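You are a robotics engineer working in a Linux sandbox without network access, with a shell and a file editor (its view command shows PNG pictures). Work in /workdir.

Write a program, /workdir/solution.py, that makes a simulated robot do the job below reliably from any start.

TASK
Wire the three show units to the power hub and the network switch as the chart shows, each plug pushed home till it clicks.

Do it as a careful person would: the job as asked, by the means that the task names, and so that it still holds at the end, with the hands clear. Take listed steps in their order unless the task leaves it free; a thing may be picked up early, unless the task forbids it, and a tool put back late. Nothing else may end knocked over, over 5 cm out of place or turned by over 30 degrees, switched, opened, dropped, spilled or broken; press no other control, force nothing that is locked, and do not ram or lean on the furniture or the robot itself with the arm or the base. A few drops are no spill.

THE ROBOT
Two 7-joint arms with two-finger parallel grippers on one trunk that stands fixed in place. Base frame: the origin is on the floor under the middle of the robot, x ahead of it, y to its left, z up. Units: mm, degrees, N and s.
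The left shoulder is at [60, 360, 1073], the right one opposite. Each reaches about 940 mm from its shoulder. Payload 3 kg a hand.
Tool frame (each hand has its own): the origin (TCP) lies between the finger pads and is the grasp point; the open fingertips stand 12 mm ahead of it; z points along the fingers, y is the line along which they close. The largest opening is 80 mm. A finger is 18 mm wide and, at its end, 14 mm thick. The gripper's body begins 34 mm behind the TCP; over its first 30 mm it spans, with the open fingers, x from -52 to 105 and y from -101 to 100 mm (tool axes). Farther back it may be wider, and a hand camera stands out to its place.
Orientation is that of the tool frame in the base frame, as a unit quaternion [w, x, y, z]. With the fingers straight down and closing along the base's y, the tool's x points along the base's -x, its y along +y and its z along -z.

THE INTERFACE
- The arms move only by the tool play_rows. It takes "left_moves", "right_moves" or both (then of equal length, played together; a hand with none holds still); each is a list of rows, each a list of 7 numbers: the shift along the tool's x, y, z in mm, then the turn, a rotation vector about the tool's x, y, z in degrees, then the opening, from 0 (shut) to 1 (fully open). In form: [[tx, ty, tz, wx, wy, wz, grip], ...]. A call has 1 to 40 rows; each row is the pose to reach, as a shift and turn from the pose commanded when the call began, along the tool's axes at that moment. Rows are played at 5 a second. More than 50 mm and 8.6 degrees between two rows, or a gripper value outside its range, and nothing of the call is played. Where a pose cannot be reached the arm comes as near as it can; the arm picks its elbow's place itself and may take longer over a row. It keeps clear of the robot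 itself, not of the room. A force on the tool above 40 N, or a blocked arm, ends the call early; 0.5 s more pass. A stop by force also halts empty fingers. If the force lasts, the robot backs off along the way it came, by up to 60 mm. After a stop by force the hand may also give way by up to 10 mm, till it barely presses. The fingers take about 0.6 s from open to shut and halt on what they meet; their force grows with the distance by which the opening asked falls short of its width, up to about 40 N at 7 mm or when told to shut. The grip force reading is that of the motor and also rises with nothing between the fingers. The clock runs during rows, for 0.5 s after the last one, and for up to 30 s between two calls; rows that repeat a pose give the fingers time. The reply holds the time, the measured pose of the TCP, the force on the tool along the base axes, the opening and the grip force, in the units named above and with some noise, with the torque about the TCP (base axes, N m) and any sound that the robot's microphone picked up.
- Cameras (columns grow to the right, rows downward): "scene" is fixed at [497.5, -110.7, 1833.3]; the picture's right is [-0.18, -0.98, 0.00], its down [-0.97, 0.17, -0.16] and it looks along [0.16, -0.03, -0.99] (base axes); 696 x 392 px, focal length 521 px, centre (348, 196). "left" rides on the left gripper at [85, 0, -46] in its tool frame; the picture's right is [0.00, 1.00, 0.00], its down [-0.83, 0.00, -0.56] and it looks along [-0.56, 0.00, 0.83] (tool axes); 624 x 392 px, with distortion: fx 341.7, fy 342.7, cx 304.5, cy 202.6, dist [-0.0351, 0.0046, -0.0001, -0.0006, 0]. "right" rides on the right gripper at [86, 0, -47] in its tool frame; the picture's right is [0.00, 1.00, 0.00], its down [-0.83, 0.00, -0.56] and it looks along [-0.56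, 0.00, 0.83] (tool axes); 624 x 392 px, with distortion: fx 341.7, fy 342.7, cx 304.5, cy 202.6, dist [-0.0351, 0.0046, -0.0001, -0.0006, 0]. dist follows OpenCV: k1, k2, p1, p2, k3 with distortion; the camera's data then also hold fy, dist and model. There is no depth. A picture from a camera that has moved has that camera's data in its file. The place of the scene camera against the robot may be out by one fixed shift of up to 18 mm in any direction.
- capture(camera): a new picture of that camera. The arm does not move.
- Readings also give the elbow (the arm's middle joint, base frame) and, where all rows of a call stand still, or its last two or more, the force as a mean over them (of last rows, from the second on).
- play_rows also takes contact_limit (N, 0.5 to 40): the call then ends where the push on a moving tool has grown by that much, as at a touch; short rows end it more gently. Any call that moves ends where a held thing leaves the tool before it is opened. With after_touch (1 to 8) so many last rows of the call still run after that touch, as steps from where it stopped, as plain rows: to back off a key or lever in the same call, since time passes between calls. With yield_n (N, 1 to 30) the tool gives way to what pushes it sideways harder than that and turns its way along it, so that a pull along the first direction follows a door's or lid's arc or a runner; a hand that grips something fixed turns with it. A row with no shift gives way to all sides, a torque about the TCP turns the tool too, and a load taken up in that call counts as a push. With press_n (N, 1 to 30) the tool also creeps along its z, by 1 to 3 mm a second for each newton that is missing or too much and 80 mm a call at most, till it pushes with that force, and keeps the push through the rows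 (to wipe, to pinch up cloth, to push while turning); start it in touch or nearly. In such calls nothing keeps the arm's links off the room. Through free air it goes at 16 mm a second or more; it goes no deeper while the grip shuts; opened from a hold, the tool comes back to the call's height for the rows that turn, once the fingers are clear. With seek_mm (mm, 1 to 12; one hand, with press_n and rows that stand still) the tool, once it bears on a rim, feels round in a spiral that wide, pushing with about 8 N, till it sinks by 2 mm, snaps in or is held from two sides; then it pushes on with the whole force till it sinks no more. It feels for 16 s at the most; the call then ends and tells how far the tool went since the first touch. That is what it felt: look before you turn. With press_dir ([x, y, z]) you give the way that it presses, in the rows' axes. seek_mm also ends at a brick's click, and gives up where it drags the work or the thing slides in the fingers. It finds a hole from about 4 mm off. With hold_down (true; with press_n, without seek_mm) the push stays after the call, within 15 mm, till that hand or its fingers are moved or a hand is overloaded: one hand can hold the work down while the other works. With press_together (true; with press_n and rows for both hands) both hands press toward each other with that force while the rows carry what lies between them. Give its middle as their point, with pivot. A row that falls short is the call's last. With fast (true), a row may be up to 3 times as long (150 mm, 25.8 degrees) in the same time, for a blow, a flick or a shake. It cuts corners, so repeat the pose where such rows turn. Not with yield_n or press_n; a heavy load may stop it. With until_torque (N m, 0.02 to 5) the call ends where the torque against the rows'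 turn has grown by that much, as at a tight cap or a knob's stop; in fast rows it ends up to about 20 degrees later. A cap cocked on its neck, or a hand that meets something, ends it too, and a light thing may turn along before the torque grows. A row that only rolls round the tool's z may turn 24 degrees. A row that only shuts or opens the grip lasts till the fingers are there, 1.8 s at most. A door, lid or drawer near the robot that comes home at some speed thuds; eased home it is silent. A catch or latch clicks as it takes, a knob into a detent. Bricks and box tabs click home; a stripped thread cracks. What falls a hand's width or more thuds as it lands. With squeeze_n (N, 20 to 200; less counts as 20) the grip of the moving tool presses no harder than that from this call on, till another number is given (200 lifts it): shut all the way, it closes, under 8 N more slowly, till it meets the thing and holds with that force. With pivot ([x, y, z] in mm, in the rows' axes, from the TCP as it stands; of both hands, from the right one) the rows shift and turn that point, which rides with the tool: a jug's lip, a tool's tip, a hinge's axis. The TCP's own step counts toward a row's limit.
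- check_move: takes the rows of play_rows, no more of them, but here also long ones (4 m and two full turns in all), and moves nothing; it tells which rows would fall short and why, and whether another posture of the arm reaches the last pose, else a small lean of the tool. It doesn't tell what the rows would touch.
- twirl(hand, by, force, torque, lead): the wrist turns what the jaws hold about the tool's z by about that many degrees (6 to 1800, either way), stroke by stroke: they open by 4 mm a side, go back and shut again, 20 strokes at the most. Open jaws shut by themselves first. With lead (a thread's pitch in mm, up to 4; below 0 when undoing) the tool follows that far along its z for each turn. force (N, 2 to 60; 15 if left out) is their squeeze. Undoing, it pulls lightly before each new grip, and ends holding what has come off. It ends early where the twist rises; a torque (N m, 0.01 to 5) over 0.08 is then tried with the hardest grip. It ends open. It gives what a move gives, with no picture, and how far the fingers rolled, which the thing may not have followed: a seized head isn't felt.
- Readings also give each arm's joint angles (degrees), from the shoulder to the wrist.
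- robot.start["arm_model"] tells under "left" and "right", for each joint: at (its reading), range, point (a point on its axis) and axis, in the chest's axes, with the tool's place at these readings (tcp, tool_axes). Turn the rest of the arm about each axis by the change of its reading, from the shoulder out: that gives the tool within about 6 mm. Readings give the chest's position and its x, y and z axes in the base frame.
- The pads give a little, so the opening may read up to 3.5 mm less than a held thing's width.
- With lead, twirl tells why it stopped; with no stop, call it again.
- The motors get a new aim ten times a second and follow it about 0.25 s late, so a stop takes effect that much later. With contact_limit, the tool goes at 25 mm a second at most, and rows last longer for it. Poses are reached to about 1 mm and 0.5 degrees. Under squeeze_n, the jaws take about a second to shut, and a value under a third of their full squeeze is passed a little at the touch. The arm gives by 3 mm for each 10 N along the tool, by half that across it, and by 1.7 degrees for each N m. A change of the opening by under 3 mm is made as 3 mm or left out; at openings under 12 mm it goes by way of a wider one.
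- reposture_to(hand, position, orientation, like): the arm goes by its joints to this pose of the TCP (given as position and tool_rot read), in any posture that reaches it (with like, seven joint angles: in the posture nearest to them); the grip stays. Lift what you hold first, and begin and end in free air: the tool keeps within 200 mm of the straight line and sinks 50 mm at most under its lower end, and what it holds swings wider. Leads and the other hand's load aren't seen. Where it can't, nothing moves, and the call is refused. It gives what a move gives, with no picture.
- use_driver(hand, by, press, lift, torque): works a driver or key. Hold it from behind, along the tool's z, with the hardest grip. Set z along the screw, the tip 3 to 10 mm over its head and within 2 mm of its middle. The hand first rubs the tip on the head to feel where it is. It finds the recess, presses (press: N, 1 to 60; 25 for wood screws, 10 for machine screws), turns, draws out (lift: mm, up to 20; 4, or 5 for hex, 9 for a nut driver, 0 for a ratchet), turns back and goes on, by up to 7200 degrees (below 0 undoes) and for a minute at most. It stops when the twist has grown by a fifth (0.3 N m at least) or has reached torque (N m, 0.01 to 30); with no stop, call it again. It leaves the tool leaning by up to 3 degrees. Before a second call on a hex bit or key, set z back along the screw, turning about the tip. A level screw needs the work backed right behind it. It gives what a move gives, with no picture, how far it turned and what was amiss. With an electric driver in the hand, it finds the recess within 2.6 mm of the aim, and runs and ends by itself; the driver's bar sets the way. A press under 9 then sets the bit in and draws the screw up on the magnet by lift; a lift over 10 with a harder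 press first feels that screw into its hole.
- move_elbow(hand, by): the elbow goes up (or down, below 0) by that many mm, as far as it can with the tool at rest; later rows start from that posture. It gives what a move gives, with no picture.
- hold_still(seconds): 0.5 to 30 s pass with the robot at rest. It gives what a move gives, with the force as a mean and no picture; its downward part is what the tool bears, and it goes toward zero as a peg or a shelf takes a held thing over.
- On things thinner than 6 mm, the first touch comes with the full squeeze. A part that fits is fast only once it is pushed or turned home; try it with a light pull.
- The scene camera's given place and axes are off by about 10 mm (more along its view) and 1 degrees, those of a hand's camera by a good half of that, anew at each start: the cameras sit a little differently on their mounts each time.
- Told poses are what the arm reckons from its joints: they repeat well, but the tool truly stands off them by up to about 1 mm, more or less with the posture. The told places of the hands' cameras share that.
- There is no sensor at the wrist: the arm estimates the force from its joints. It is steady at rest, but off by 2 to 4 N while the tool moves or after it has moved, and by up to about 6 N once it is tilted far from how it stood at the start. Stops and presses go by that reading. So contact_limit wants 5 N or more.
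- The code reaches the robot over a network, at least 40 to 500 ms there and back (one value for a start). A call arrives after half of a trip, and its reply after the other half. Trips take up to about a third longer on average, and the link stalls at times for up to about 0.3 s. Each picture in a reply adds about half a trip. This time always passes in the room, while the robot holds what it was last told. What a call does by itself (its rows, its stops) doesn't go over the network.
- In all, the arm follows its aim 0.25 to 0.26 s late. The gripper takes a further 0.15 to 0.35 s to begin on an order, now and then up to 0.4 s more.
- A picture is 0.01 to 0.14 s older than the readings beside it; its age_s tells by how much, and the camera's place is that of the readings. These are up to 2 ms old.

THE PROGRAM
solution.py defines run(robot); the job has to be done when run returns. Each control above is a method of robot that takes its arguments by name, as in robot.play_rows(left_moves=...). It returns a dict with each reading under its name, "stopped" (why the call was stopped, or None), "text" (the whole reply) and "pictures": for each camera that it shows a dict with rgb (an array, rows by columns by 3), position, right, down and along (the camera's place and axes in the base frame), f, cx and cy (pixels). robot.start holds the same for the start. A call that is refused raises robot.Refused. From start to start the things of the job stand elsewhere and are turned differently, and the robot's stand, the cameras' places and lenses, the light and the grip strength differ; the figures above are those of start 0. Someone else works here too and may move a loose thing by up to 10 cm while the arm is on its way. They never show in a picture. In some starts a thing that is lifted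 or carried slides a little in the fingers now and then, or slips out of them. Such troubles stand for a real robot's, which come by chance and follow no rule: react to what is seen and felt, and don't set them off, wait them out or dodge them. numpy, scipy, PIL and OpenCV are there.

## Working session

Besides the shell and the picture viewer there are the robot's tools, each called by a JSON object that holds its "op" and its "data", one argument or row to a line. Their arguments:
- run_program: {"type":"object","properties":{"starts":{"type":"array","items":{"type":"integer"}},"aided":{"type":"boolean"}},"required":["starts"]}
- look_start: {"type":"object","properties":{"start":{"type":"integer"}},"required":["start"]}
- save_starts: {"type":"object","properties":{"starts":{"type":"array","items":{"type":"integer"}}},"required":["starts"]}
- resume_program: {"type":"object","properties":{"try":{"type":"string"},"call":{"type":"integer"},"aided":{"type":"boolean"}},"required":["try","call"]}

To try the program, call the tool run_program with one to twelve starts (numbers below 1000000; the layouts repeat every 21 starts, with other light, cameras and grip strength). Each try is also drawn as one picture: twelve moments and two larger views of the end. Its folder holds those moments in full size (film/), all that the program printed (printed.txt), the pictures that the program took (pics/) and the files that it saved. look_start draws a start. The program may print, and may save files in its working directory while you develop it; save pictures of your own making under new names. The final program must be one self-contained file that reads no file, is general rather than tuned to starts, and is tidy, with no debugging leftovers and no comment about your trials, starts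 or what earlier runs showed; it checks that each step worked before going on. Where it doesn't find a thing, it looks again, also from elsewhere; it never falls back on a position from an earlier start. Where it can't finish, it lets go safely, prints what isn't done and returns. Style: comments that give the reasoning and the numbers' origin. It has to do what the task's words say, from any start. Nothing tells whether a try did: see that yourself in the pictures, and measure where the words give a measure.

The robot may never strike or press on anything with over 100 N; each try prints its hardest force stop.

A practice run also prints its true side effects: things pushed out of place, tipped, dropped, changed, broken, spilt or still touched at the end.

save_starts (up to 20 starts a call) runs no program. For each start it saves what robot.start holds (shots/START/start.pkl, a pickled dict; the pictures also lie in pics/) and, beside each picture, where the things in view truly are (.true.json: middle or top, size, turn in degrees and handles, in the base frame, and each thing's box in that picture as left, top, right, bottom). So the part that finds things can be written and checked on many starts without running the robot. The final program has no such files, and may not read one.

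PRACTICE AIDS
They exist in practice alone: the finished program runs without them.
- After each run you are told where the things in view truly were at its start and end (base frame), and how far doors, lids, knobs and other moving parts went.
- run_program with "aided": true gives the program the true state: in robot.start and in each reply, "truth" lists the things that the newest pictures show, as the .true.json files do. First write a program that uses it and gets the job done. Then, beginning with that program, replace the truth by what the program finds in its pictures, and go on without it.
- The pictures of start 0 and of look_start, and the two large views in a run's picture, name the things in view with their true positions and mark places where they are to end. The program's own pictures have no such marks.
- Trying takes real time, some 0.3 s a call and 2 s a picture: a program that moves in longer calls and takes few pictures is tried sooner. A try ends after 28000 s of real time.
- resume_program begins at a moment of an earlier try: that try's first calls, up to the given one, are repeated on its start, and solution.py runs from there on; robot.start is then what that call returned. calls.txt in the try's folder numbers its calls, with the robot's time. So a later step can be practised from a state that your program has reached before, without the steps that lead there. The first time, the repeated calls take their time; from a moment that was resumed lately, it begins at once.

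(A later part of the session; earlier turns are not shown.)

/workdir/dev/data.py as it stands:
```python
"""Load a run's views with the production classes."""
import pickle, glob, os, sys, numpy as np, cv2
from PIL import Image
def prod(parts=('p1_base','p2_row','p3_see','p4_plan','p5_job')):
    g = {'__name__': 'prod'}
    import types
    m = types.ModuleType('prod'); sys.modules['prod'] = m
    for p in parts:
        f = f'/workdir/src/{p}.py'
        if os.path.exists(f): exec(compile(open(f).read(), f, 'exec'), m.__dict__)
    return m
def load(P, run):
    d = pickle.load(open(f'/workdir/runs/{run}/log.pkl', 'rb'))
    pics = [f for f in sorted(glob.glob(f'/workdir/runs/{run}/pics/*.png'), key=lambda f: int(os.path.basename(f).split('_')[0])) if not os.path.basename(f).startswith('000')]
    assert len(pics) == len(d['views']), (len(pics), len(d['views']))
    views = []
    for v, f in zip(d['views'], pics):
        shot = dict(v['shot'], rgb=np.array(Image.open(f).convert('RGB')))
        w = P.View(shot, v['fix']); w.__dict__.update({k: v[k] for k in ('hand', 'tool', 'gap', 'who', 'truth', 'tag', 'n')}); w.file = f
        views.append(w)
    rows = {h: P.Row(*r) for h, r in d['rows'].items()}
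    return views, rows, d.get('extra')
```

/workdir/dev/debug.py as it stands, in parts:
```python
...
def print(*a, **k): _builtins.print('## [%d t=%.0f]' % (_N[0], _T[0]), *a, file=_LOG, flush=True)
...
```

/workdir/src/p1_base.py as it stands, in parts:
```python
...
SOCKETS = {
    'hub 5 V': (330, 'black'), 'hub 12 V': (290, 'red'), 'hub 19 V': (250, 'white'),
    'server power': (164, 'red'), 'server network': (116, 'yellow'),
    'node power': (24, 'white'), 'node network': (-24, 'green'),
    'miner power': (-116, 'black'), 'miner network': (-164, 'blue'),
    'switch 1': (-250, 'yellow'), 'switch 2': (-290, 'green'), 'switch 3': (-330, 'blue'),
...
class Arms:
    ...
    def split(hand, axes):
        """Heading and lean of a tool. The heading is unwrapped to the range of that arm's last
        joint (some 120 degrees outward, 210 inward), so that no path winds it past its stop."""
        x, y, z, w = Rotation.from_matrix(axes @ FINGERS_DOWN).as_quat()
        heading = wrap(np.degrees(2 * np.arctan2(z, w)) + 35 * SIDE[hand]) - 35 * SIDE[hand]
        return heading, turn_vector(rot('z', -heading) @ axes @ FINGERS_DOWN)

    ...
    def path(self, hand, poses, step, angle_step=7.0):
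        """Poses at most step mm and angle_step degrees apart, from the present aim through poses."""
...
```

```bash
cd /workdir && grep '^##' runs/009_start11/log.txt | cut -c1-150; echo; sed -n 44,75p runs/009_start11/log.txt | cut -c1-260
```

```text
## [20 t=30] row left [799.7  50.2 739.3] 0.03 [ 1.8  5.5 -3.3 -0.3  0.1 -0.1]
## [37 t=51] row right [798.2  49.8 740.5] -0.01 [ 0.1  4.5 -3.1  0.1  0.3  0.1]
## [43 t=57] step left red[732.1 146.1 745.3] h-99 t0.0 r0 m0.78 -> server power c0.2
## [50 t=74] measured red[732.8 144.9 743.8] h-100 t0.8 r0 m0.84
## [51 t=74] grasp left [729.4 148.2 756.9] h-100 p-1 r17 w10.2 q-1.7 move c13.7
## [62 t=90] step left green[716.3 40.8 745.3] h92 t0.0 r0 m0.61 -> node network c3.7
## [69 t=108] measured green[715.7 40.4 744.2] h93 t-0.8 r3 m0.79
## [70 t=108] grasp left [713.1 36.5 756.4] h94 p3 r-13 w14.0 q-0.5 DIRECT c3.6
## [88 t=157] step left white[673.1 448.4 745.3] h82 t0.0 r0 m0.89 -> hub 19 V c5.1
## [95 t=174] measured white[672.7 448.1 744.4] h82 t0.1 r0 m0.72
## [96 t=174] grasp left [672.1 443.7 752.7] h82 p10 r0 w10.2 q3.6 DIRECT c0.0
## [106 t=187] step left red[734.1 145.5 745.3] h-98 t0.0 r0 m0.80 -> server power c6.8
## [113 t=205] measured red[735.3 144.4 744.2] h-99 t0.7 r0 m0.84
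## [114 t=205] grasp left [731.9 147.7 756.9] h-99 p-1 r17 w10.2 q-1.3 move c13.5
## [124 t=219] step right black[638.9 -109.1 745.3] h-77 t0.0 r0 m0.68 -> miner power c7.1
## [131 t=236] measured black[639.1 -110.0 745.6] h-77 t0.8 r0 m0.72
## [132 t=236] grasp right [638.1 -105.5 754.0] h-77 p11 r-0 w10.2 q3.4 DIRECT c0.1
## [148 t=265] step left black[619.5 443.1 745.3] h86 t0.0 r0 m0.71 -> hub 5 V c-2.8
## [155 t=280] measured black[619.3 442.3 744.2] h87 t1.1 r0 m0.81
## [156 t=280] grasp left [619.0 437.6 752.8] h87 p11 r0 w10.2 q3.1 DIRECT c0.2
## [166 t=294] step left black[619.9 443.0 745.3] h87 t0.0 r0 m0.69 -> hub 5 V c3.2
## [173 t=311] measured black[620.0 442.4 744.0] h87 t0.9 r0 m0.81
## [174 t=311] grasp left [619.8 438.7 752.1] h87 p5 r-0 w10.2 q3.8 DIRECT c0.2
## [184 t=325] step right yellow[668.6 -269.9 745.3] h-87 t0.0 r0 m0.53 -> switch 1 c7.4
## [191 t=340] measured yellow[668.2 -269.9 745.3] h-89 t0.2 r-1 m0.69
## [192 t=340] grasp right [668.1 -265.4 753.9] h-89 p10 r-0 w14.0 q3.3 DIRECT c0.1
## [208 t=368] step left yellow[660.9 240.9 745.3] h87 t0.0 r0 m0.51 -> server network c-3.6
## [215 t=384] measured yellow[660.8 241.5 744.5] h88 t-1.8 r2 m0.66
## [216 t=384] grasp left [661.7 238.1 754.6] h88 p2 r6 w14.0 q1.9 DIRECT c1.3
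## [236 t=425] step left yellow[673.3 219.3 745.3] h82 t0.0 r0 m0.48 -> server network c2.3
## [243 t=441] measured yellow[672.9 219.5 744.7] h83 t-0.7 r3 m0.69
## [244 t=441] grasp left [672.4 215.3 752.6] h83 p9 r-0 w14.0 q4.0 DIRECT c0.0
## [260 t=468] step left black[619.4 435.5 745.3] h87 t0.0 r0 m0.69 -> hub 5 V c9.2
## [267 t=484] measured black[619.3 434.6 744.6] h88 t0.9 r0 m0.82
## [268 t=484] grasp left [619.1 430.0 752.8] h88 p11 r-0 w10.2 q3.6 DIRECT c0.0
## [284 t=514] step right blue[598.7 28.0 745.3] h91 t0.0 r0 m0.82 -> miner network c9.5
## [291 t=528] measured blue[598.4 27.1 747.2] h92 t-1.5 r1 m0.83
## [292 t=528] grasp right [598.6 23.1 753.7] h92 p8 r-0 w14.0 q5.5 DIRECT c0.0
## [308 t=559] step right blue[605.4 -364.2 745.3] h-90 t0.0 r0 m0.84 -> switch 3 c-1.0
## [315 t=574] measured blue[605.6 -363.8 745.8] h-91 t-0.8 r-3 m0.80
## [316 t=574] grasp right [605.6 -359.5 753.8] h-91 p9 r0 w14.0 q4.0 DIRECT c0.0
## [332 t=605] step left green[698.5 38.3 745.3] h92 t0.0 r0 m0.59 -> node network c10.2
## [339 t=618] measured green[697.9 37.6 744.9] h95 t-0.7 r2 m0.79
## [339 t=618] grasp None
## [345 t=626] step left white[671.2 448.6 745.3] h83 t0.0 r0 m0.89 -> hub 19 V c11.1
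## [352 t=639] measured white[671.2 448.6 744.5] h83 t-0.4 r0 m0.75
## [353 t=639] grasp left [670.6 444.2 752.7] h83 p10 r-0 w10.2 q3.8 DIRECT c0.0
## [369 t=669] step left white[587.4 85.2 745.3] h-127 t0.0 r0 m0.90 -> node power c4.5
## [376 t=684] measured white[588.0 84.5 745.4] h-128 t-0.2 r0 m0.59
## [377 t=684] grasp left [590.6 87.9 752.7] h-128 p10 r-0 w10.2 q4.6 DIRECT c0.0
## [393 t=714] step left red[734.2 142.5 745.3] h-101 t0.0 r0 m0.42 -> server power c14.0
## [400 t=727] measured red[736.2 143.8 744.0] h-99 t0.5 r0 m0.63
## [400 t=727] grasp None
## [406 t=735] step left green[698.8 38.5 745.3] h94 t0.0 r0 m0.63 -> node network c16.2
## [413 t=747] measured green[697.8 37.8 744.6] h95 t-0.7 r3 m0.79
## [414 t=747] grasp left [697.1 34.2 754.1] h95 p3 r-6 w14.0 q2.6 DIRECT c2.0
## [430 t=775] step left red[734.6 142.8 745.3] h-99 t0.0 r0 m0.45 -> server power c20.0
## [437 t=788] measured red[736.2 144.2 743.9] h-99 t0.5 r0 m0.63
## [437 t=788] grasp None
## [443 t=795] step left red[792.7 493.4 745.3] h79 t0.0 r0 m0.79 -> hub 12 V DRAG c26.0
## [450 t=807] measured red[793.2 493.7 744.7] h80 t-0.2 r0 m0.85
## [451 t=807] grasp left [792.4 489.3 752.7] h80 p10 r0 w10.2 q3.9 DIRECT c0.0
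## [467 t=855] step right green[724.6 -313.6 745.3] h-72 t0.0 r0 m0.59 -> switch 2 c5.3
## [474 t=867] measured green[723.6 -314.1 746.2] h-74 t-1.9 r-2 m0.76
## [475 t=867] grasp right [720.2 -311.5 757.4] h-75 p2 r13 w14.0 q0.6 DIRECT c2.2
## [491 t=900] step left red[685.1 529.7 745.3] h59 t0.0 r0 m0.83 -> hub 12 V c29.7
## [498 t=910] measured red[685.0 530.3 743.6] h59 t-0.4 r0 m0.86
## [499 t=910] grasp left [683.3 527.3 751.9] h59 p4 r-0 w10.2 q3.7 DIRECT c0.2
## [515 t=942] step left red[666.6 222.1 745.3] h-38 t0.0 r0 m0.74 -> server power c20.2
## [522 t=951] measured red[667.9 222.2 744.0] h-38 t0.3 r0 m0.72
## [523 t=951] grasp left [640.8 243.7 752.0] h-38 p4 r0 w4.3 q3.8 move c13.3
## [538 t=972] step left red[643.2 199.7 745.3] h-45 t0.0 r0 m0.81 -> server power c20.3
## [545 t=982] measured red[644.4 199.6 743.8] h-45 t0.6 r0 m0.85
## [546 t=982] grasp left [641.8 202.2 752.0] h-45 p5 r-0 w10.2 q3.7 DIRECT c0.2
## [562 t=1010] Not plugged in: 
## [562 t=1010] END real 1347 cpu 144

42 pic left _spy_look
43 pic right _spy_look
## [43 t=57] step left red[732.1 146.1 745.3] h-99 t0.0 r0 m0.78 -> server power c0.2
44 park right  t 66.2 [593.8, -375.2, 947.7] F [1.6, 0.1, -0.2] gap 80.0 
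45 look_closely left  t 70.0 [785.2, 142.6, 845.0] F [0.1, 0.4, 1.0] gap 80.0 
46 pic left _spy_look
47 look_closely left  t 71.8 [675.8, 159.4, 845.2] F [2.7, -1.2, -1.0] gap 80.0 
48 pic left _spy_look
49 look_closely left  t 73.9 [724.2, 92.0, 830.8] F [-0.2, -0.9, 0.1] gap 80.0 
50 pic left _spy_look
## [50 t=74] measured red[732.8 144.9 743.8] h-100 t0.8 r0 m0.84
51 check left ['every row is in reach']
## [51 t=74] grasp left [729.4 148.2 756.9] h-100 p-1 r17 w10.2 q-1.7 move c13.7
52 pick left  t 76.8 [725.3, 148.7, 770.1] F [0.7, 0.3, 0.6] gap 17.4 
53 pick left {'contact_limit': 8} t 78.5 [728.4, 148.7, 759.3] F [0.6, 0.5, 0.4] gap 17.4 ['touch']
54 pick left  t 79.9 [729.0, 148.3, 761.8] F [0.8, 1.2, 3.6] gap 0.0 
55 let_go left  t 81.8 [728.9, 148.3, 761.9] F [0.9, 1.1, -0.7] gap 17.1 
56 let_go left  t 83.3 [720.3, 149.7, 849.6] F [1.9, 0.9, 0.0] gap 17.1 
57 survey left+right  t 87.2 [596.5, 190.1, 947.0] F [1.9, 0.9, 0.3] gap 80.0 
58 pic left _spy_look
59 pic right _spy_look
60 survey left+right  t 90.0 [595.9, 475.4, 946.0] F [1.7, -0.6, 0.4] gap 80.0 
61 pic left _spy_look
62 pic right _spy_look
## [62 t=90] step left green[716.3 40.8 745.3] h92 t0.0 r0 m0.61 -> node network c3.7
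63 park right  t 100.5 [593.6, -374.9, 947.7] F [-0.1, -0.3, 0.3] gap 80.0 
64 look_closely left  t 104.3 [662.2, 33.7, 845.5] F [-0.6, 0.7, 1.5] gap 80.0 
65 pic left _spy_look
66 look_closely left  t 106.1 [771.5, 38.4, 844.9] F [0.5, 2.9, 1.3] gap 80.0 
67 pic left _spy_look
68 look_closely left  t 108.4 [714.4, 95.1, 830.2] F [0.8, 0.6, -0.9] gap 80.0 
69 pic left _spy_look
```

View /workdir/runs/009_start11/film.png

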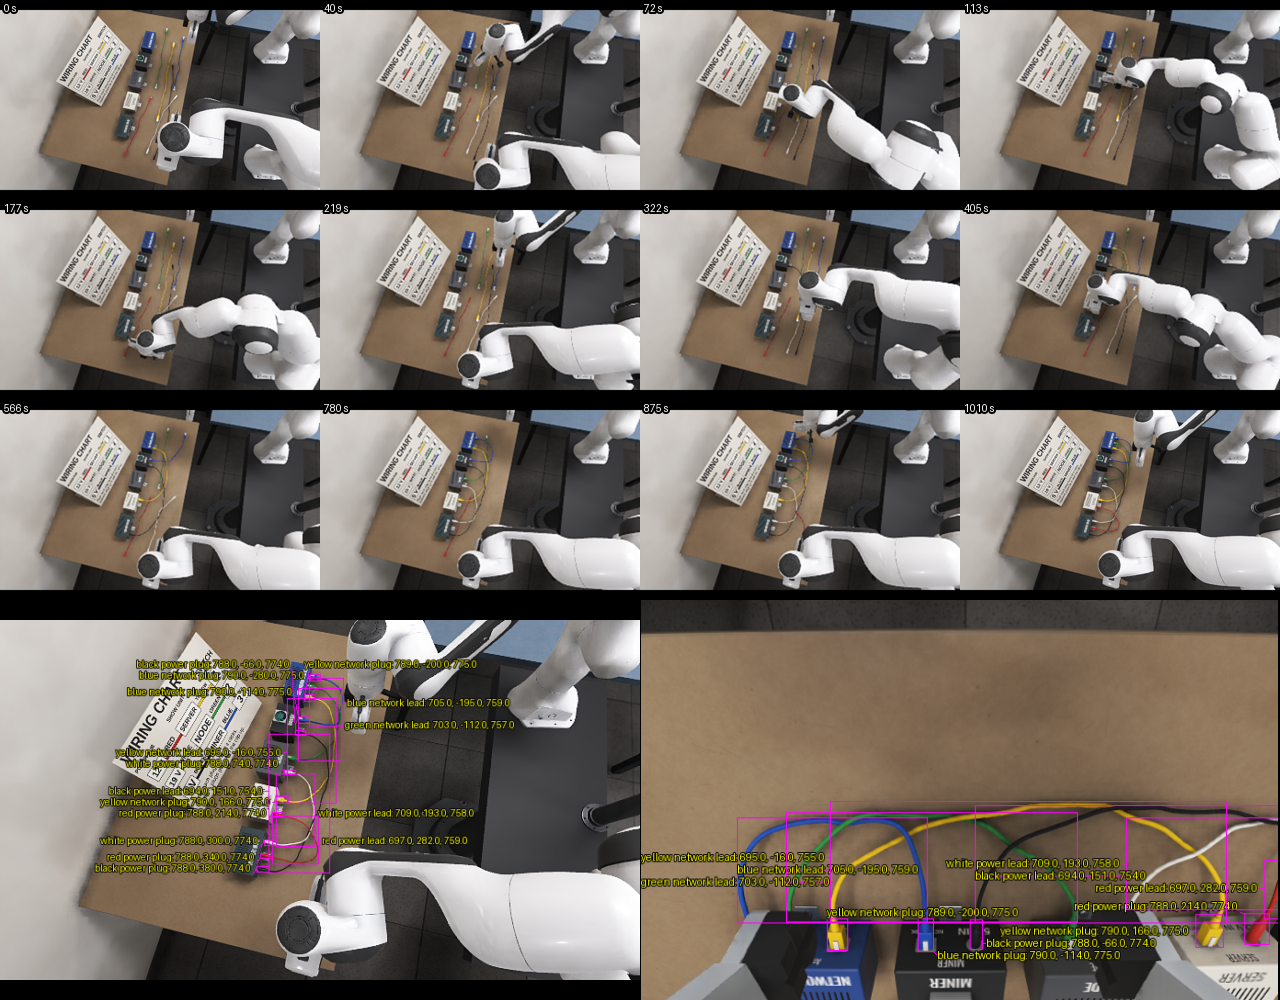

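```bash
cd /workdir && f=runs/009_start11/log.txt; for r in 70:82 96:100 156:160 174:178 216:230; do a=${r%:*}; b=${r#*:}; awk -v a=$a -v b=$b '($1+0>a && $1+0<=b) || ($1=="##" && $4=="grasp" && substr($2,2)+0==a)' $f | cut -c1-330; done
```

```text
## [70 t=108] grasp left [713.1 36.5 756.4] h94 p3 r-13 w14.0 q-0.5 DIRECT c3.6
71 pick left  t 111.6 [710.1, 35.4, 769.5] F [0.1, 1.9, 2.4] gap 23.2 
72 pick left {'contact_limit': 8} t 113.3 [713.1, 35.7, 758.8] F [1.8, 0.3, 2.2] gap 23.2 ['touch']
73 pick left  t 114.8 [713.3, 35.2, 761.0] F [1.2, 0.4, 5.9] gap 12.8 
74 pick left  t 116.8 [703.9, 33.4, 824.0] F [1.1, 1.1, -2.1] gap 12.8 
75 push_home left {'contact_limit': 14} t 122.1 [759.4, 26.3, 790.2] F [0.0, 0.9, 1.9] gap 12.8 
76 pic left _spy_look
77 push_home left {'contact_limit': 10} t 123.8 [769.4, 25.9, 790.0] F [0.7, 1.0, 0.4] gap 12.8 
78 push_home left {'press_n': 27, 'seek_mm': 5} t 141.4 [781.8, 25.1, 792.2] F [-16.2, -3.2, -0.8] gap 12.8 ['left hand out of reach, approached as far as the arm can: row 5 (row 5: the arm is stretched; short by 0.0 mm and 0.0 degrees)', 'the left tool went since the first touch: [7.6, -0.1, 3.1]']
79 push_home left  t 143.7 [762.4, 28.1, 834.2] F [0.3, 1.1, 0.1] gap 12.8 
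80 lay_down left {'contact_limit': 14} t 147.7 [699.8, 25.8, 818.9] F [0.4, 2.3, 1.1] gap 12.8 
81 let_go left  t 149.2 [699.9, 25.6, 818.8] F [0.8, 2.4, 2.1] gap 23.8 
82 let_go left  t 150.4 [700.6, 24.0, 851.1] F [2.0, 0.5, 0.6] gap 23.8 
## [96 t=174] grasp left [672.1 443.7 752.7] h82 p10 r0 w10.2 q3.6 DIRECT c0.0
97 pick left  t 177.1 [676.1, 443.4, 768.1] F [2.4, 1.4, 1.1] gap 17.1 
98 pick left {'contact_limit': 8} t 178.7 [676.2, 446.2, 753.9] F [1.5, -0.2, -0.5] gap 17.1 
99 let_go left  t 179.8 [676.2, 446.1, 754.0] F [1.7, 0.0, -0.6] gap 17.1 
100 let_go left  t 181.2 [675.1, 441.0, 850.7] F [1.4, 0.6, 1.6] gap 17.1 
## [156 t=280] grasp left [619.0 437.6 752.8] h87 p11 r0 w10.2 q3.1 DIRECT c0.2
157 pick left  t 283.3 [623.5, 437.3, 768.1] F [0.4, -0.1, 1.1] gap 17.1 
158 pick left {'contact_limit': 8} t 284.9 [623.8, 439.8, 754.0] F [-0.2, -0.1, -0.2] gap 17.1 
159 let_go left  t 285.9 [623.8, 439.8, 754.1] F [-0.2, 0.2, 0.0] gap 17.1 
160 let_go left  t 287.4 [622.4, 434.6, 850.4] F [0.9, 0.2, 0.9] gap 17.1 
## [174 t=311] grasp left [619.8 438.7 752.1] h87 p5 r-0 w10.2 q3.8 DIRECT c0.2
175 pick left  t 313.6 [624.3, 440.5, 767.0] F [1.0, 2.9, 0.7] gap 17.4 
176 pick left {'contact_limit': 8} t 315.4 [624.8, 441.7, 753.3] F [0.3, 1.3, 0.3] gap 17.4 ['touch']
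177 let_go left  t 316.5 [624.8, 441.7, 753.3] F [0.1, 1.5, 0.4] gap 17.4 
178 let_go left  t 317.9 [624.3, 438.8, 849.1] F [1.0, -0.2, -0.6] gap 17.4 
## [216 t=384] grasp left [661.7 238.1 754.6] h88 p2 r6 w14.0 q1.9 DIRECT c1.3
217 pick left  t 386.9 [662.6, 237.2, 769.3] F [0.1, 0.7, 1.4] gap 21.5 
218 pick left {'contact_limit': 8} t 388.5 [661.4, 236.9, 755.6] F [0.9, -0.7, 0.2] gap 21.5 
219 pick left  t 390.0 [661.3, 237.1, 755.5] F [1.0, -0.5, 0.3] gap 13.3 
220 pick left  t 392.0 [665.9, 234.9, 825.8] F [2.4, 1.5, -0.4] gap 13.3 
221 push_home left {'contact_limit': 14} t 398.8 [758.6, 165.9, 784.8] F [2.4, 0.7, -0.1] gap 13.3 
222 pic left _spy_look
223 push_home left {'contact_limit': 10} t 400.5 [769.3, 165.4, 785.4] F [-0.6, -0.1, 1.4] gap 13.3 
224 push_home left {'press_n': 27, 'seek_mm': 5} t 405.4 [783.9, 165.0, 784.0] F [5.3, 1.4, 1.4] gap 13.0 ['the left tool went since the first touch: [11.4, -0.1, -0.9]', 'stopped in row 5 (left hand): it sank and bears again, or is held from two sides; the commanded pose is now the measured one']
225 push_home left  t 407.7 [757.1, 165.0, 823.7] F [0.6, 0.0, -0.3] gap 13.0 
226 lay_down left {'contact_limit': 14} t 412.7 [673.3, 215.5, 811.8] F [2.9, 1.0, 0.1] gap 13.0 
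227 lay_down left  t 414.2 [673.2, 215.7, 766.6] F [1.6, 2.2, -1.0] gap 13.0 
228 lay_down left {'contact_limit': 7} t 415.6 [673.1, 215.1, 756.6] F [1.5, 0.5, 3.0] gap 13.0 
229 let_go left  t 417.1 [673.1, 215.1, 756.6] F [1.4, 0.5, 2.9] gap 24.1 
230 let_go left  t 418.5 [673.7, 213.3, 850.3] F [0.2, -0.5, 0.5] gap 24.1 
```

```bash
cd /workdir && cat > dev/ins.py <<'EOF'
"""Per insertion: true offset of the held plug from the socket axis at the last picture, and the outcome."""
import sys,re; sys.path[:0]=['/workdir','/workdir/dev']
from data import *
P=prod()
for run in sys.argv[1:]:
    d=pickle.load(open(f'runs/{run}/log.pkl','rb')); L=open(f'runs/{run}/log.txt').read().split('\n')
    mid=round(np.mean([r[0][1] for r in d['rows'].values()])/10)*10
    V={v['n']:v for v in d['views']}; step=grasp=pic=meas=None
    for l in L:
        if ' step ' in l[:24]: step=l
        if ' grasp ' in l[:24]: grasp=l
        if ' measured ' in l[:28]: meas=l
        m=re.match(r'(\d+) pic',l)
        if m: pic=int(m[1])
        if 'seek_mm' in l:
            sock=re.search(r'-> (.*?) c-?\d',step)[1]; off,lead=P.SOCKETS[sock]; v=V[pic]
            ts=[t for t in v['truth'] or [] if t['name'].startswith(lead) and 'plug' in t['name'] and np.linalg.norm(t['centre']-v['tool'][0])<40]
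            tr=f"dy{ts[0]['centre'][1]-mid-off:+.0f} dz{ts[0]['centre'][2]-774-(lead in P.NETWORK):+.0f} x{ts[0]['centre'][0]:.0f} yaw{ts[0]['yaw']+90:+.0f} tilt{ts[0]['tilt']-90:+d}" if ts else '?'
            went=re.search(r'touch: (\[.*?\])',l)
            print(run[4:],l.split()[0],f'{sock:14s}','SNAP' if 'snap' in l else 'fail','reach' if 'reach' in l else '',tr,went and went[1],re.search(r' t-?[\d.]+ r-?\d+',meas)[0],re.search(r'h-?\d+ (p.*) DIR',grasp)[1])
EOF
python3 dev/ins.py 009_start0 009_start3 009_start8 009_start11
```

```text
start0 165 node power     SNAP  dy-1 dz-2 x767 yaw-1 tilt+1 [9.2, -0.1, 1.0]  t-12.8 r0 p9 r17 w10.2 q3.1
start0 189 hub 19 V       SNAP  dy+0 dz-1 x768 yaw+1 tilt+2 [7.6, 0.1, 1.0]  t-1.3 r0 p3 r13 w10.2 q0.7
start0 213 miner network  SNAP  dy-1 dz+0 x765 yaw+1 tilt+1 [9.5, 0.4, 0.7]  t-2.9 r1 p7 r-0 w14.0 q5.1
start0 237 switch 3       SNAP  dy+1 dz+0 x765 yaw+0 tilt+2 [11.1, -0.2, 0.6]  t-1.7 r3 p8 r0 w14.0 q4.5
start0 284 server network SNAP reach dy+0 dz+0 x766 yaw+1 tilt+1 [13.6, 0.5, 1.0]  t-1.2 r-2 p9 r-13 w14.0 q-0.9
start0 308 switch 1       SNAP  dy+0 dz-2 x767 yaw+0 tilt+2 [11.2, 0.0, 1.0]  t-3.0 r2 p7 r-0 w14.0 q5.1
start0 332 miner power    SNAP  dy+1 dz-1 x769 yaw+0 tilt-1 [8.2, 0.0, 0.2]  t0.9 r0 p11 r-0 w10.2 q3.4
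start0 356 hub 5 V        SNAP  dy+0 dz-1 x769 yaw+0 tilt-1 [17.5, 0.4, 8.3]  t1.2 r0 p11 r-10 w10.2 q0.1
start0 489 hub 12 V       SNAP  dy+0 dz+0 x768 yaw+0 tilt+0 [7.8, 0.1, 0.1]  t0.3 r0 p10 r-0 w10.2 q3.4
start3 96 hub 19 V       SNAP  dy+1 dz+0 x766 yaw+0 tilt+1 [8.8, 0.1, 0.0]  t-0.5 r0 p9 r0 w10.2 q3.9
start3 120 node power     SNAP  dy+1 dz-1 x769 yaw+0 tilt-1 [11.1, -0.4, -0.4]  t1.0 r0 p5 r-6 w10.2 q2.3
start3 144 miner network  SNAP  dy+0 dz+1 x763 yaw+0 tilt+2 [13.3, -0.1, -1.1]  t-1.9 r0 p8 r0 w14.0 q4.6
start3 168 switch 3       SNAP  dy+0 dz-1 x765 yaw-1 tilt+1 [9.1, -0.3, 0.6]  t-0.5 r2 p9 r-0 w14.0 q4.2
start3 198 miner power    SNAP  dy-1 dz-1 x767 yaw+0 tilt-2 [10.1, 0.0, -0.2]  t1.3 r0 p11 r-0 w10.2 q3.9
start3 228 hub 5 V        SNAP  dy+2 dz-2 x767 yaw+0 tilt-1 [11.3, -1.8, 1.1]  t1.2 r0 p11 r0 w10.2 q3.8
start3 301 node network   SNAP reach ? [14.5, 0.0, 0.8]  t-1.6 r2 p2 r-13 w14.0 q-0.3
start3 331 switch 2       SNAP  ? [13.5, -0.2, 0.7]  t-1.4 r1 p3 r13 w14.0 q0.8
start3 598 switch 1       SNAP  dy+1 dz-2 x765 yaw+0 tilt+16 [16.9, -1.1, 4.0]  t-0.7 r2 p9 r-0 w14.0 q4.7
start3 622 server network SNAP  dy+0 dz+0 x762 yaw+0 tilt+1 [9.2, -0.2, 0.8]  t-0.9 r1 p9 r-0 w14.0 q4.0
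start8 72 switch 2       SNAP  ? [14.7, 1.5, 1.6]  t-1.3 r-0 p3 r13 w14.0 q0.4
start8 96 node network   SNAP  ? [9.2, 0.8, 0.8]  t-0.9 r1 p9 r0 w14.0 q4.6
start8 120 hub 19 V       SNAP  dy+0 dz-1 x769 yaw+1 tilt+1 [7.8, 0.2, 0.5]  t-0.1 r0 p10 r0 w10.2 q4.4
start8 157 miner network  SNAP  dy-1 dz-1 x766 yaw+0 tilt+1 [10.0, 0.3, 0.7]  t-0.7 r4 p9 r-0 w14.0 q4.4
start8 181 switch 3       SNAP  dy-1 dz-1 x764 yaw+0 tilt+1 [9.7, 0.2, 0.7]  t-0.7 r-1 p9 r0 w14.0 q4.8
start8 205 node power     SNAP  dy+0 dz+0 x766 yaw+0 tilt+0 [9.3, 0.5, -1.0]  t-0.1 r0 p10 r-10 w10.2 q0.3
start8 254 miner power    fail  dy+0 dz+1 x767 yaw+0 tilt-1 [3.7, 0.1, -1.7]  t0.9 r0 p11 r-0 w10.2 q4.2
start8 361 miner power    SNAP  dy-2 dz+1 x768 yaw+0 tilt+1 [8.2, 0.2, 0.3]  t0.4 r0 p10 r0 w10.2 q4.5
start8 385 hub 5 V        fail  dy+0 dz-1 x767 yaw+1 tilt-1 [3.8, 0.8, 2.4]  t1.2 r0 p11 r-0 w10.2 q3.7
start8 532 hub 5 V        SNAP  dy-1 dz-1 x767 yaw+1 tilt-1 [10.1, 1.0, 0.9]  t1.1 r0 p11 r-0 w10.2 q3.7
start11 78 node network   fail reach ? [7.6, -0.1, 3.1]  t-0.8 r3 p3 r-13 w14.0 q-0.5
start11 140 miner power    SNAP  dy-1 dz+0 x766 yaw+0 tilt-1 [7.4, -0.1, 0.5]  t0.8 r0 p11 r-0 w10.2 q3.4
start11 200 switch 1       SNAP  dy+0 dz+1 x764 yaw+0 tilt+0 [9.4, 0.3, 0.5]  t0.2 r-1 p10 r-0 w14.0 q3.3
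start11 224 server network fail  dy+0 dz+1 x763 yaw+0 tilt+2 [11.4, -0.1, -0.9]  t-1.8 r2 p2 r6 w14.0 q1.9
start11 252 server network SNAP  dy+2 dz-1 x762 yaw+1 tilt+0 [9.9, 0.2, 0.5]  t-0.7 r3 p9 r-0 w14.0 q4.0
start11 276 hub 5 V        SNAP  dy+1 dz-1 x767 yaw+1 tilt+0 [8.0, 0.0, 0.4]  t0.9 r0 p11 r-0 w10.2 q3.6
start11 300 miner network  SNAP  dy-1 dz-1 x765 yaw+1 tilt+3 [9.3, 0.5, 1.1]  t-1.5 r1 p8 r-0 w14.0 q5.5
start11 324 switch 3       SNAP  dy-1 dz+0 x764 yaw+0 tilt+1 [9.4, -0.1, 0.7]  t-0.8 r-3 p9 r0 w14.0 q4.0
start11 361 hub 19 V       SNAP  dy+1 dz+0 x767 yaw+0 tilt+1 [7.9, 0.1, 0.4]  t-0.4 r0 p10 r-0 w10.2 q3.8
start11 385 node power     SNAP  dy+1 dz+0 x768 yaw+0 tilt+0 [7.8, -0.1, 0.3]  t-0.2 r0 p10 r-0 w10.2 q4.6
start11 422 node network   SNAP  ? [9.3, -0.2, 0.6]  t-0.7 r3 p3 r-6 w14.0 q2.6
start11 483 switch 2       SNAP  ? [12.5, -0.2, 1.2]  t-1.9 r-2 p2 r13 w14.0 q0.6
start11 507 hub 12 V       SNAP  dy+1 dz+0 x767 yaw+0 tilt+2 [7.5, -0.1, 0.6]  t-0.4 r0 p4 r-0 w10.2 q3.7
start11 554 server power   SNAP  dy+1 dz+1 x767 yaw+0 tilt+0 [8.8, -0.1, -0.3]  t0.6 r0 p5 r-0 w10.2 q3.7
```

```bash
cd /workdir && f=runs/009_start8/log.txt; awk '($1+0>=251 && $1+0<=255) || ($1+0>=383 && $1+0<=386)' $f | cut -c1-400; echo; awk '($1+0>=353 && $1+0<=358)' runs/009_start0/log.txt | cut -c1-300;  cat > dev/steps.py <<'EOF'
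"""One line per step."""
import sys,re
for run in sys.argv[1:]:
    L=open(f'/workdir/runs/{run}/log.txt').read().split('\n'); cur=None; out=[]
    for l in L:
        m=re.match(r'## \[(\d+) t=(\d+)\] (\w+) ?(.*)',l)
        if m:
            if m[3]=='step': cur=[f'{m[1]:>4s} '+re.sub(r' t0.0 r0|\.\d(?=[ \]])| c-?[\d.]+$','',m[4]).replace('left ','L ').replace('right ','R ')]; out.append(cur)
            elif m[3]=='measured': cur.append('| '+re.sub(r'^\w+\[\S+ \S+ (\S+)\] h\S+',r'z\1',m[4]))
            elif m[3]=='grasp': cur.append('| '+re.sub(r'^\w+ \[.*?\] h\S+ ','',m[4]).replace('DIRECT','D'))
            elif m[3]!='row': cur=[l[3:140]]; out.append(cur)
        elif cur is not None and l and l.split()[1]!='pic':
            w=l.split()[1]; g=re.search(r'gap ([\d.]+)',l)
            if 'seek_mm' in l or 'press_n' in l: cur.append('SNAP' if 'snap' in l else 'nosnap')
            if w in ('lay_down','turn_over','draw_out','rake') and w not in cur: cur.append(w)
            if w=='pick' and g and not any(c.startswith('gap') for c in cur) and float(g[1])<16.5 and 'contact' not in l and prev_pick: cur.append('gap'+g[1])
            prev_pick = w=='pick' and 'contact' in l
            if 'above 40' in l or '40 N' in l: cur.append('FORCE:'+w)
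            if 'left the' in l or 'no longer' in l: cur.append('LOST:'+w)
            if 'thud' in l: cur.append('thud')
            if 'touch' in l and w in ('push_home','lay_down','draw_out','turn_over') and 'press_n' not in l and "': 7}" not in l: cur.append('touch:'+w)
    print('==',run)
    for c in out: print(' '.join(c))
EOF
python3 dev/steps.py 009_start0 | cut -c1-170
```

```text
251 push_home right {'contact_limit': 14} t 452.2 [761.8, -116.7, 783.3] F [1.2, 0.8, 1.1] gap 8.8 
252 pic right _spy_look
253 push_home right {'contact_limit': 10} t 454.0 [772.1, -116.8, 783.7] F [0.8, -0.3, 0.8] gap 8.8 
254 push_home right {'press_n': 27, 'seek_mm': 5} t 471.5 [779.0, -116.0, 781.4] F [-6.5, 1.7, -0.5] gap 8.8 ['the right tool went since the first touch: [3.7, 0.1, -1.7]']
255 push_home right  t 473.8 [756.1, -117.8, 823.1] F [0.2, 0.8, -0.6] gap 8.8 
383 pic left _spy_look
384 push_home left {'contact_limit': 10} t 700.2 [771.9, 329.4, 781.3] F [-1.7, -0.3, -1.1] gap 9.0 
385 push_home left {'press_n': 27, 'seek_mm': 5} t 717.8 [778.2, 330.3, 784.3] F [-9.8, -6.4, -9.5] gap 8.8 ['the left tool went since the first touch: [3.8, 0.8, 2.4]']
386 push_home left  t 720.1 [756.9, 334.9, 831.0] F [0.3, 0.5, -1.6] gap 8.8 

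353 push_home left {'contact_limit': 14} t 593.6 [760.4, 229.3, 785.9] F [-1.2, 1.1, 0.4] gap 8.5 
354 pic left _spy_look
355 push_home left {'contact_limit': 10} t 595.1 [770.5, 229.9, 785.6] F [-1.7, 0.1, -0.9] gap 8.3 
356 push_home left {'press_n': 27, 'seek_mm': 5} t 600.2 [789.7, 230.3, 794.2] F [0.8, -0.1, -0.3] gap 0.0 ['the left tool went since the first touch: [17.5, 0.4, 8.3]', 'heard: snap', 'stopped in row 5 (left hand): the held thing left the tool; the commanded pose is now the measured one']
357 let_go left  t 601.6 [788.9, 230.7, 793.4] F [0.0, -0.4, -0.4] gap 22.0 
358 let_go left  t 602.7 [785.9, 230.5, 848.0] F [0.0, 0.0, -0.5] gap 22.0 
== 009_start0
  43 L white[762 278 744] h81 m0.81 -> hub 19 V | z744.8 t-0.8 r0 m0.60 | p-3 r-6 w10.2 q3.8 move c12.3 gap8.8 lay_down
  72 R yellow[772 -472 744] h-84 m0.60 -> switch 1 | z746.9 t-0.8 r-3 m0.71 | p-3 r6 w14.0 q1.3 move c12.6 gap13.2 lay_down
 101 L red[754 -25 744] h-62 m0.78 -> server power | z743.7 t0.1 r0 m0.85 | p4 r17 w10.2 q-1.2 move c13.3
 125 L green[748 -97 744] h89 m0.59 -> node network | z744.3 t-0.3 r1 m0.78 | p-2 r-17 w14.0 q-0.8 move c14.5
 149 L white[663 -12 744] h-112 m0.92 -> node power | z748.1 t-12.8 r0 m0.48 | p9 r17 w10.2 q3.1 D c2.3 gap8.8 SNAP
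 173 L white[674 223 744] h86 m0.86 -> hub 19 V | z744.8 t-1.3 r0 m0.56 | p3 r13 w10.2 q0.7 D c2.2 gap8.8 SNAP
 197 R blue[584 -185 744] h113 m0.80 -> miner network | z747.8 t-2.9 r1 m0.83 | p7 r-0 w14.0 q5.1 D c0.0 gap13.0 SNAP
 221 R blue[698 -537 744] h-69 m0.73 -> switch 3 | z747.3 t-1.7 r3 m0.83 | p8 r0 w14.0 q4.5 D c0.0 gap13.2 SNAP
 245 R yellow[668 33 744] h114 m0.53 -> server network | z746.7 t-1.4 r-3 m0.64 | p15 r-13 w14.0 q-3.4 move c14.6 gap12.6 lay_down
 268 R yellow[662 25 744] h118 m0.60 -> server network | z747.0 t-1.2 r-2 m0.67 | p9 r-13 w14.0 q-0.9 D c3.1 gap12.7 SNAP
 292 R yellow[648 -426 744] h-99 m0.54 -> switch 1 | z747.8 t-3.0 r2 m0.69 | p7 r-0 w14.0 q5.1 D c0.0 gap13.2 SNAP
 316 R black[610 -383 744] h-91 m0.70 -> miner power | z746.8 t0.9 r0 m0.69 | p11 r-0 w10.2 q3.4 D c0.1 gap8.8 SNAP
 340 L black[630 239 744] h88 m0.57 -> hub 5 V | z744.3 t1.2 r0 m0.79 | p11 r-10 w10.2 q0.1 D c2.1 gap8.5 SNAP LOST:push_home
 364 L green[749 -97 744] h87 m0.61 -> node network | z744.6 t-1.4 r2 m0.78 | p-3 r-17 w14.0 q-0.7 move c14.4
 382 L red[716 -42 744] h-74 m0.31 -> server power | z744.0 t-1.6 r0 m0.74 | p20 r0 w4.3 q3.6 move c13.6
 400 L green[749 -97 744] h87 m0.61 -> node network | z744.5 t-0.8 r2 m0.77 | p-3 r-17 w14.0 q-0.8 move c14.5
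 418 L red[717 -43 744] h-58 m0.51 -> server power | z743.7 t-1.6 r0 m0.78 | None
 431 L green[748 -97 744] h87 m0.59 -> node network | z744.5 t-1.0 r1 m0.78 | p-3 r-17 w14.0 q-0.7 move c14.5
 449 L red[633 297 744] h97 m0.75 -> hub 12 V DRAG | z743.9 t0.7 r0 m0.86 | p11 r-0 w10.2 q3.9 D c0.0 gap9.0 draw_out lay_down
 473 L red[625 343 744] h74 m0.78 -> hub 12 V | z743.4 t0.3 r0 m0.87 | p10 r-0 w10.2 q3.4 D c0.0 gap8.8 SNAP
 497 L red[669 24 744] h-38 m0.74 -> server power | z745.5 t4.3 r0 m0.80 | p14 r6 w10.2 q0.6 move c13.3 gap9.0 lay_down
 520 L red[672 17 744] h-42 m0.77 -> server power | z743.7 t-0.1 r0 m0.77 | p-2 r13 w10.2 q-1.3 move c15.0 gap0.0
 539 L red[672 17 744] h-42 m0.77 -> server power | z743.9 t-0.2 r0 m0.77 | None
 552 L green[749 -97 744] h86 m0.61 -> node network | z744.2 t-0.4 r1 m0.78 | p-2 r-17 w14.0 q-0.9 move c14.5
 570 L green[748 -97 744] h87 m0.59 -> node network | z744.6 t-1.3 r-1 m0.78 | p-3 r-17 w14.0 q-0.7 move c14.4
 588 L green[749 -97 744] h88 m0.58 -> node network | z744.4 t-1.4 r1 m0.78 | p-3 r-17 w14.0 q-0.9 move c14.5
 606 L green[749 -97 744] h87 m0.61 -> node network | z745.2 t-1.5 r2 m0.77 | p-4 r-17 w14.0 q-0.1 move c14.1
 624 L green[749 -97 744] h87 m0.59 -> node network | z743.9 t-0.6 r2 m0.78 | p-3 r-17 w14.0 q-1.3 move c14.8
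 642 L green[749 -97 744] h87 m0.59 -> node network | z744.7 t-1.0 r2 m0.78 | p-3 r-17 w14.0 q-0.6 move c14.4
 660 L green[749 -97 744] h87 m0.58 -> node network | z744.5 t-1.1 r3 m0.77 | p-3 r-17 w14.0 q-0.7 move c14.5
 678 L green[748 -97 744] h87 m0.58 -> node network | z745.0 t-1.6 r1 m0.77 | p-4 r-17 w14.0 q-0.3 move c14.2
 696 L green[748 -97 744] h86 m0.54 -> node network | z744.9 t-1.1 r-1 m0.78 | p-3 r-17 w14.0 q-0.3 move c14.2
 714 L green[749 -97 744] h87 m0.57 -> node network | z744.8 t-1.5 r2 m0.78 | p-4 r-17 w14.0 q-0.5 move c14.3
 732 L green[749 -97 744] h87 m0.60 -> node network | z744.6 t-1.0 r1 m0.78 | p-3 r-17 w14.0 q-0.6 move c14.4
 750 L green[749 -97 744] h87 m0.55 -> node network | z745.0 t-1.8 r2 m0.77 | p-4 r-17 w14.0 q-0.3 move c14.2
 768 L green[749 -97 744] h87 m0.55 -> node network | z744.4 t-0.3 r3 m0.77 | p-2 r-17 w14.0 q-0.8 move c14.5
 786 L green[744 -100 744] h87 m0.55 -> node network | z744.9 t-2.0 r1 m0.76 | p-4 r-17 w14.0 q-0.4 move c14.3
 804 L green[749 -97 744] h87 m0.59 -> node network | z744.4 t-1.0 r2 m0.77 | p-3 r-17 w14.0 q-0.8 move c14.5
 822 L green[744 -99 744] h88 m0.55 -> node network | z744.7 t-1.2 r2 m0.77 | p-3 r-17 w14.0 q-0.6 move c14.4
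 840 L green[744 -99 744] h88 m0.55 -> node network | z744.7 t-1.6 r2 m0.77 | p-4 r-17 w14.0 q-0.6 move c14.4
[858 t=1291] Not plugged in: server power, node network, switch 2
[858 t=1291] END real 1615 cpu 195
```

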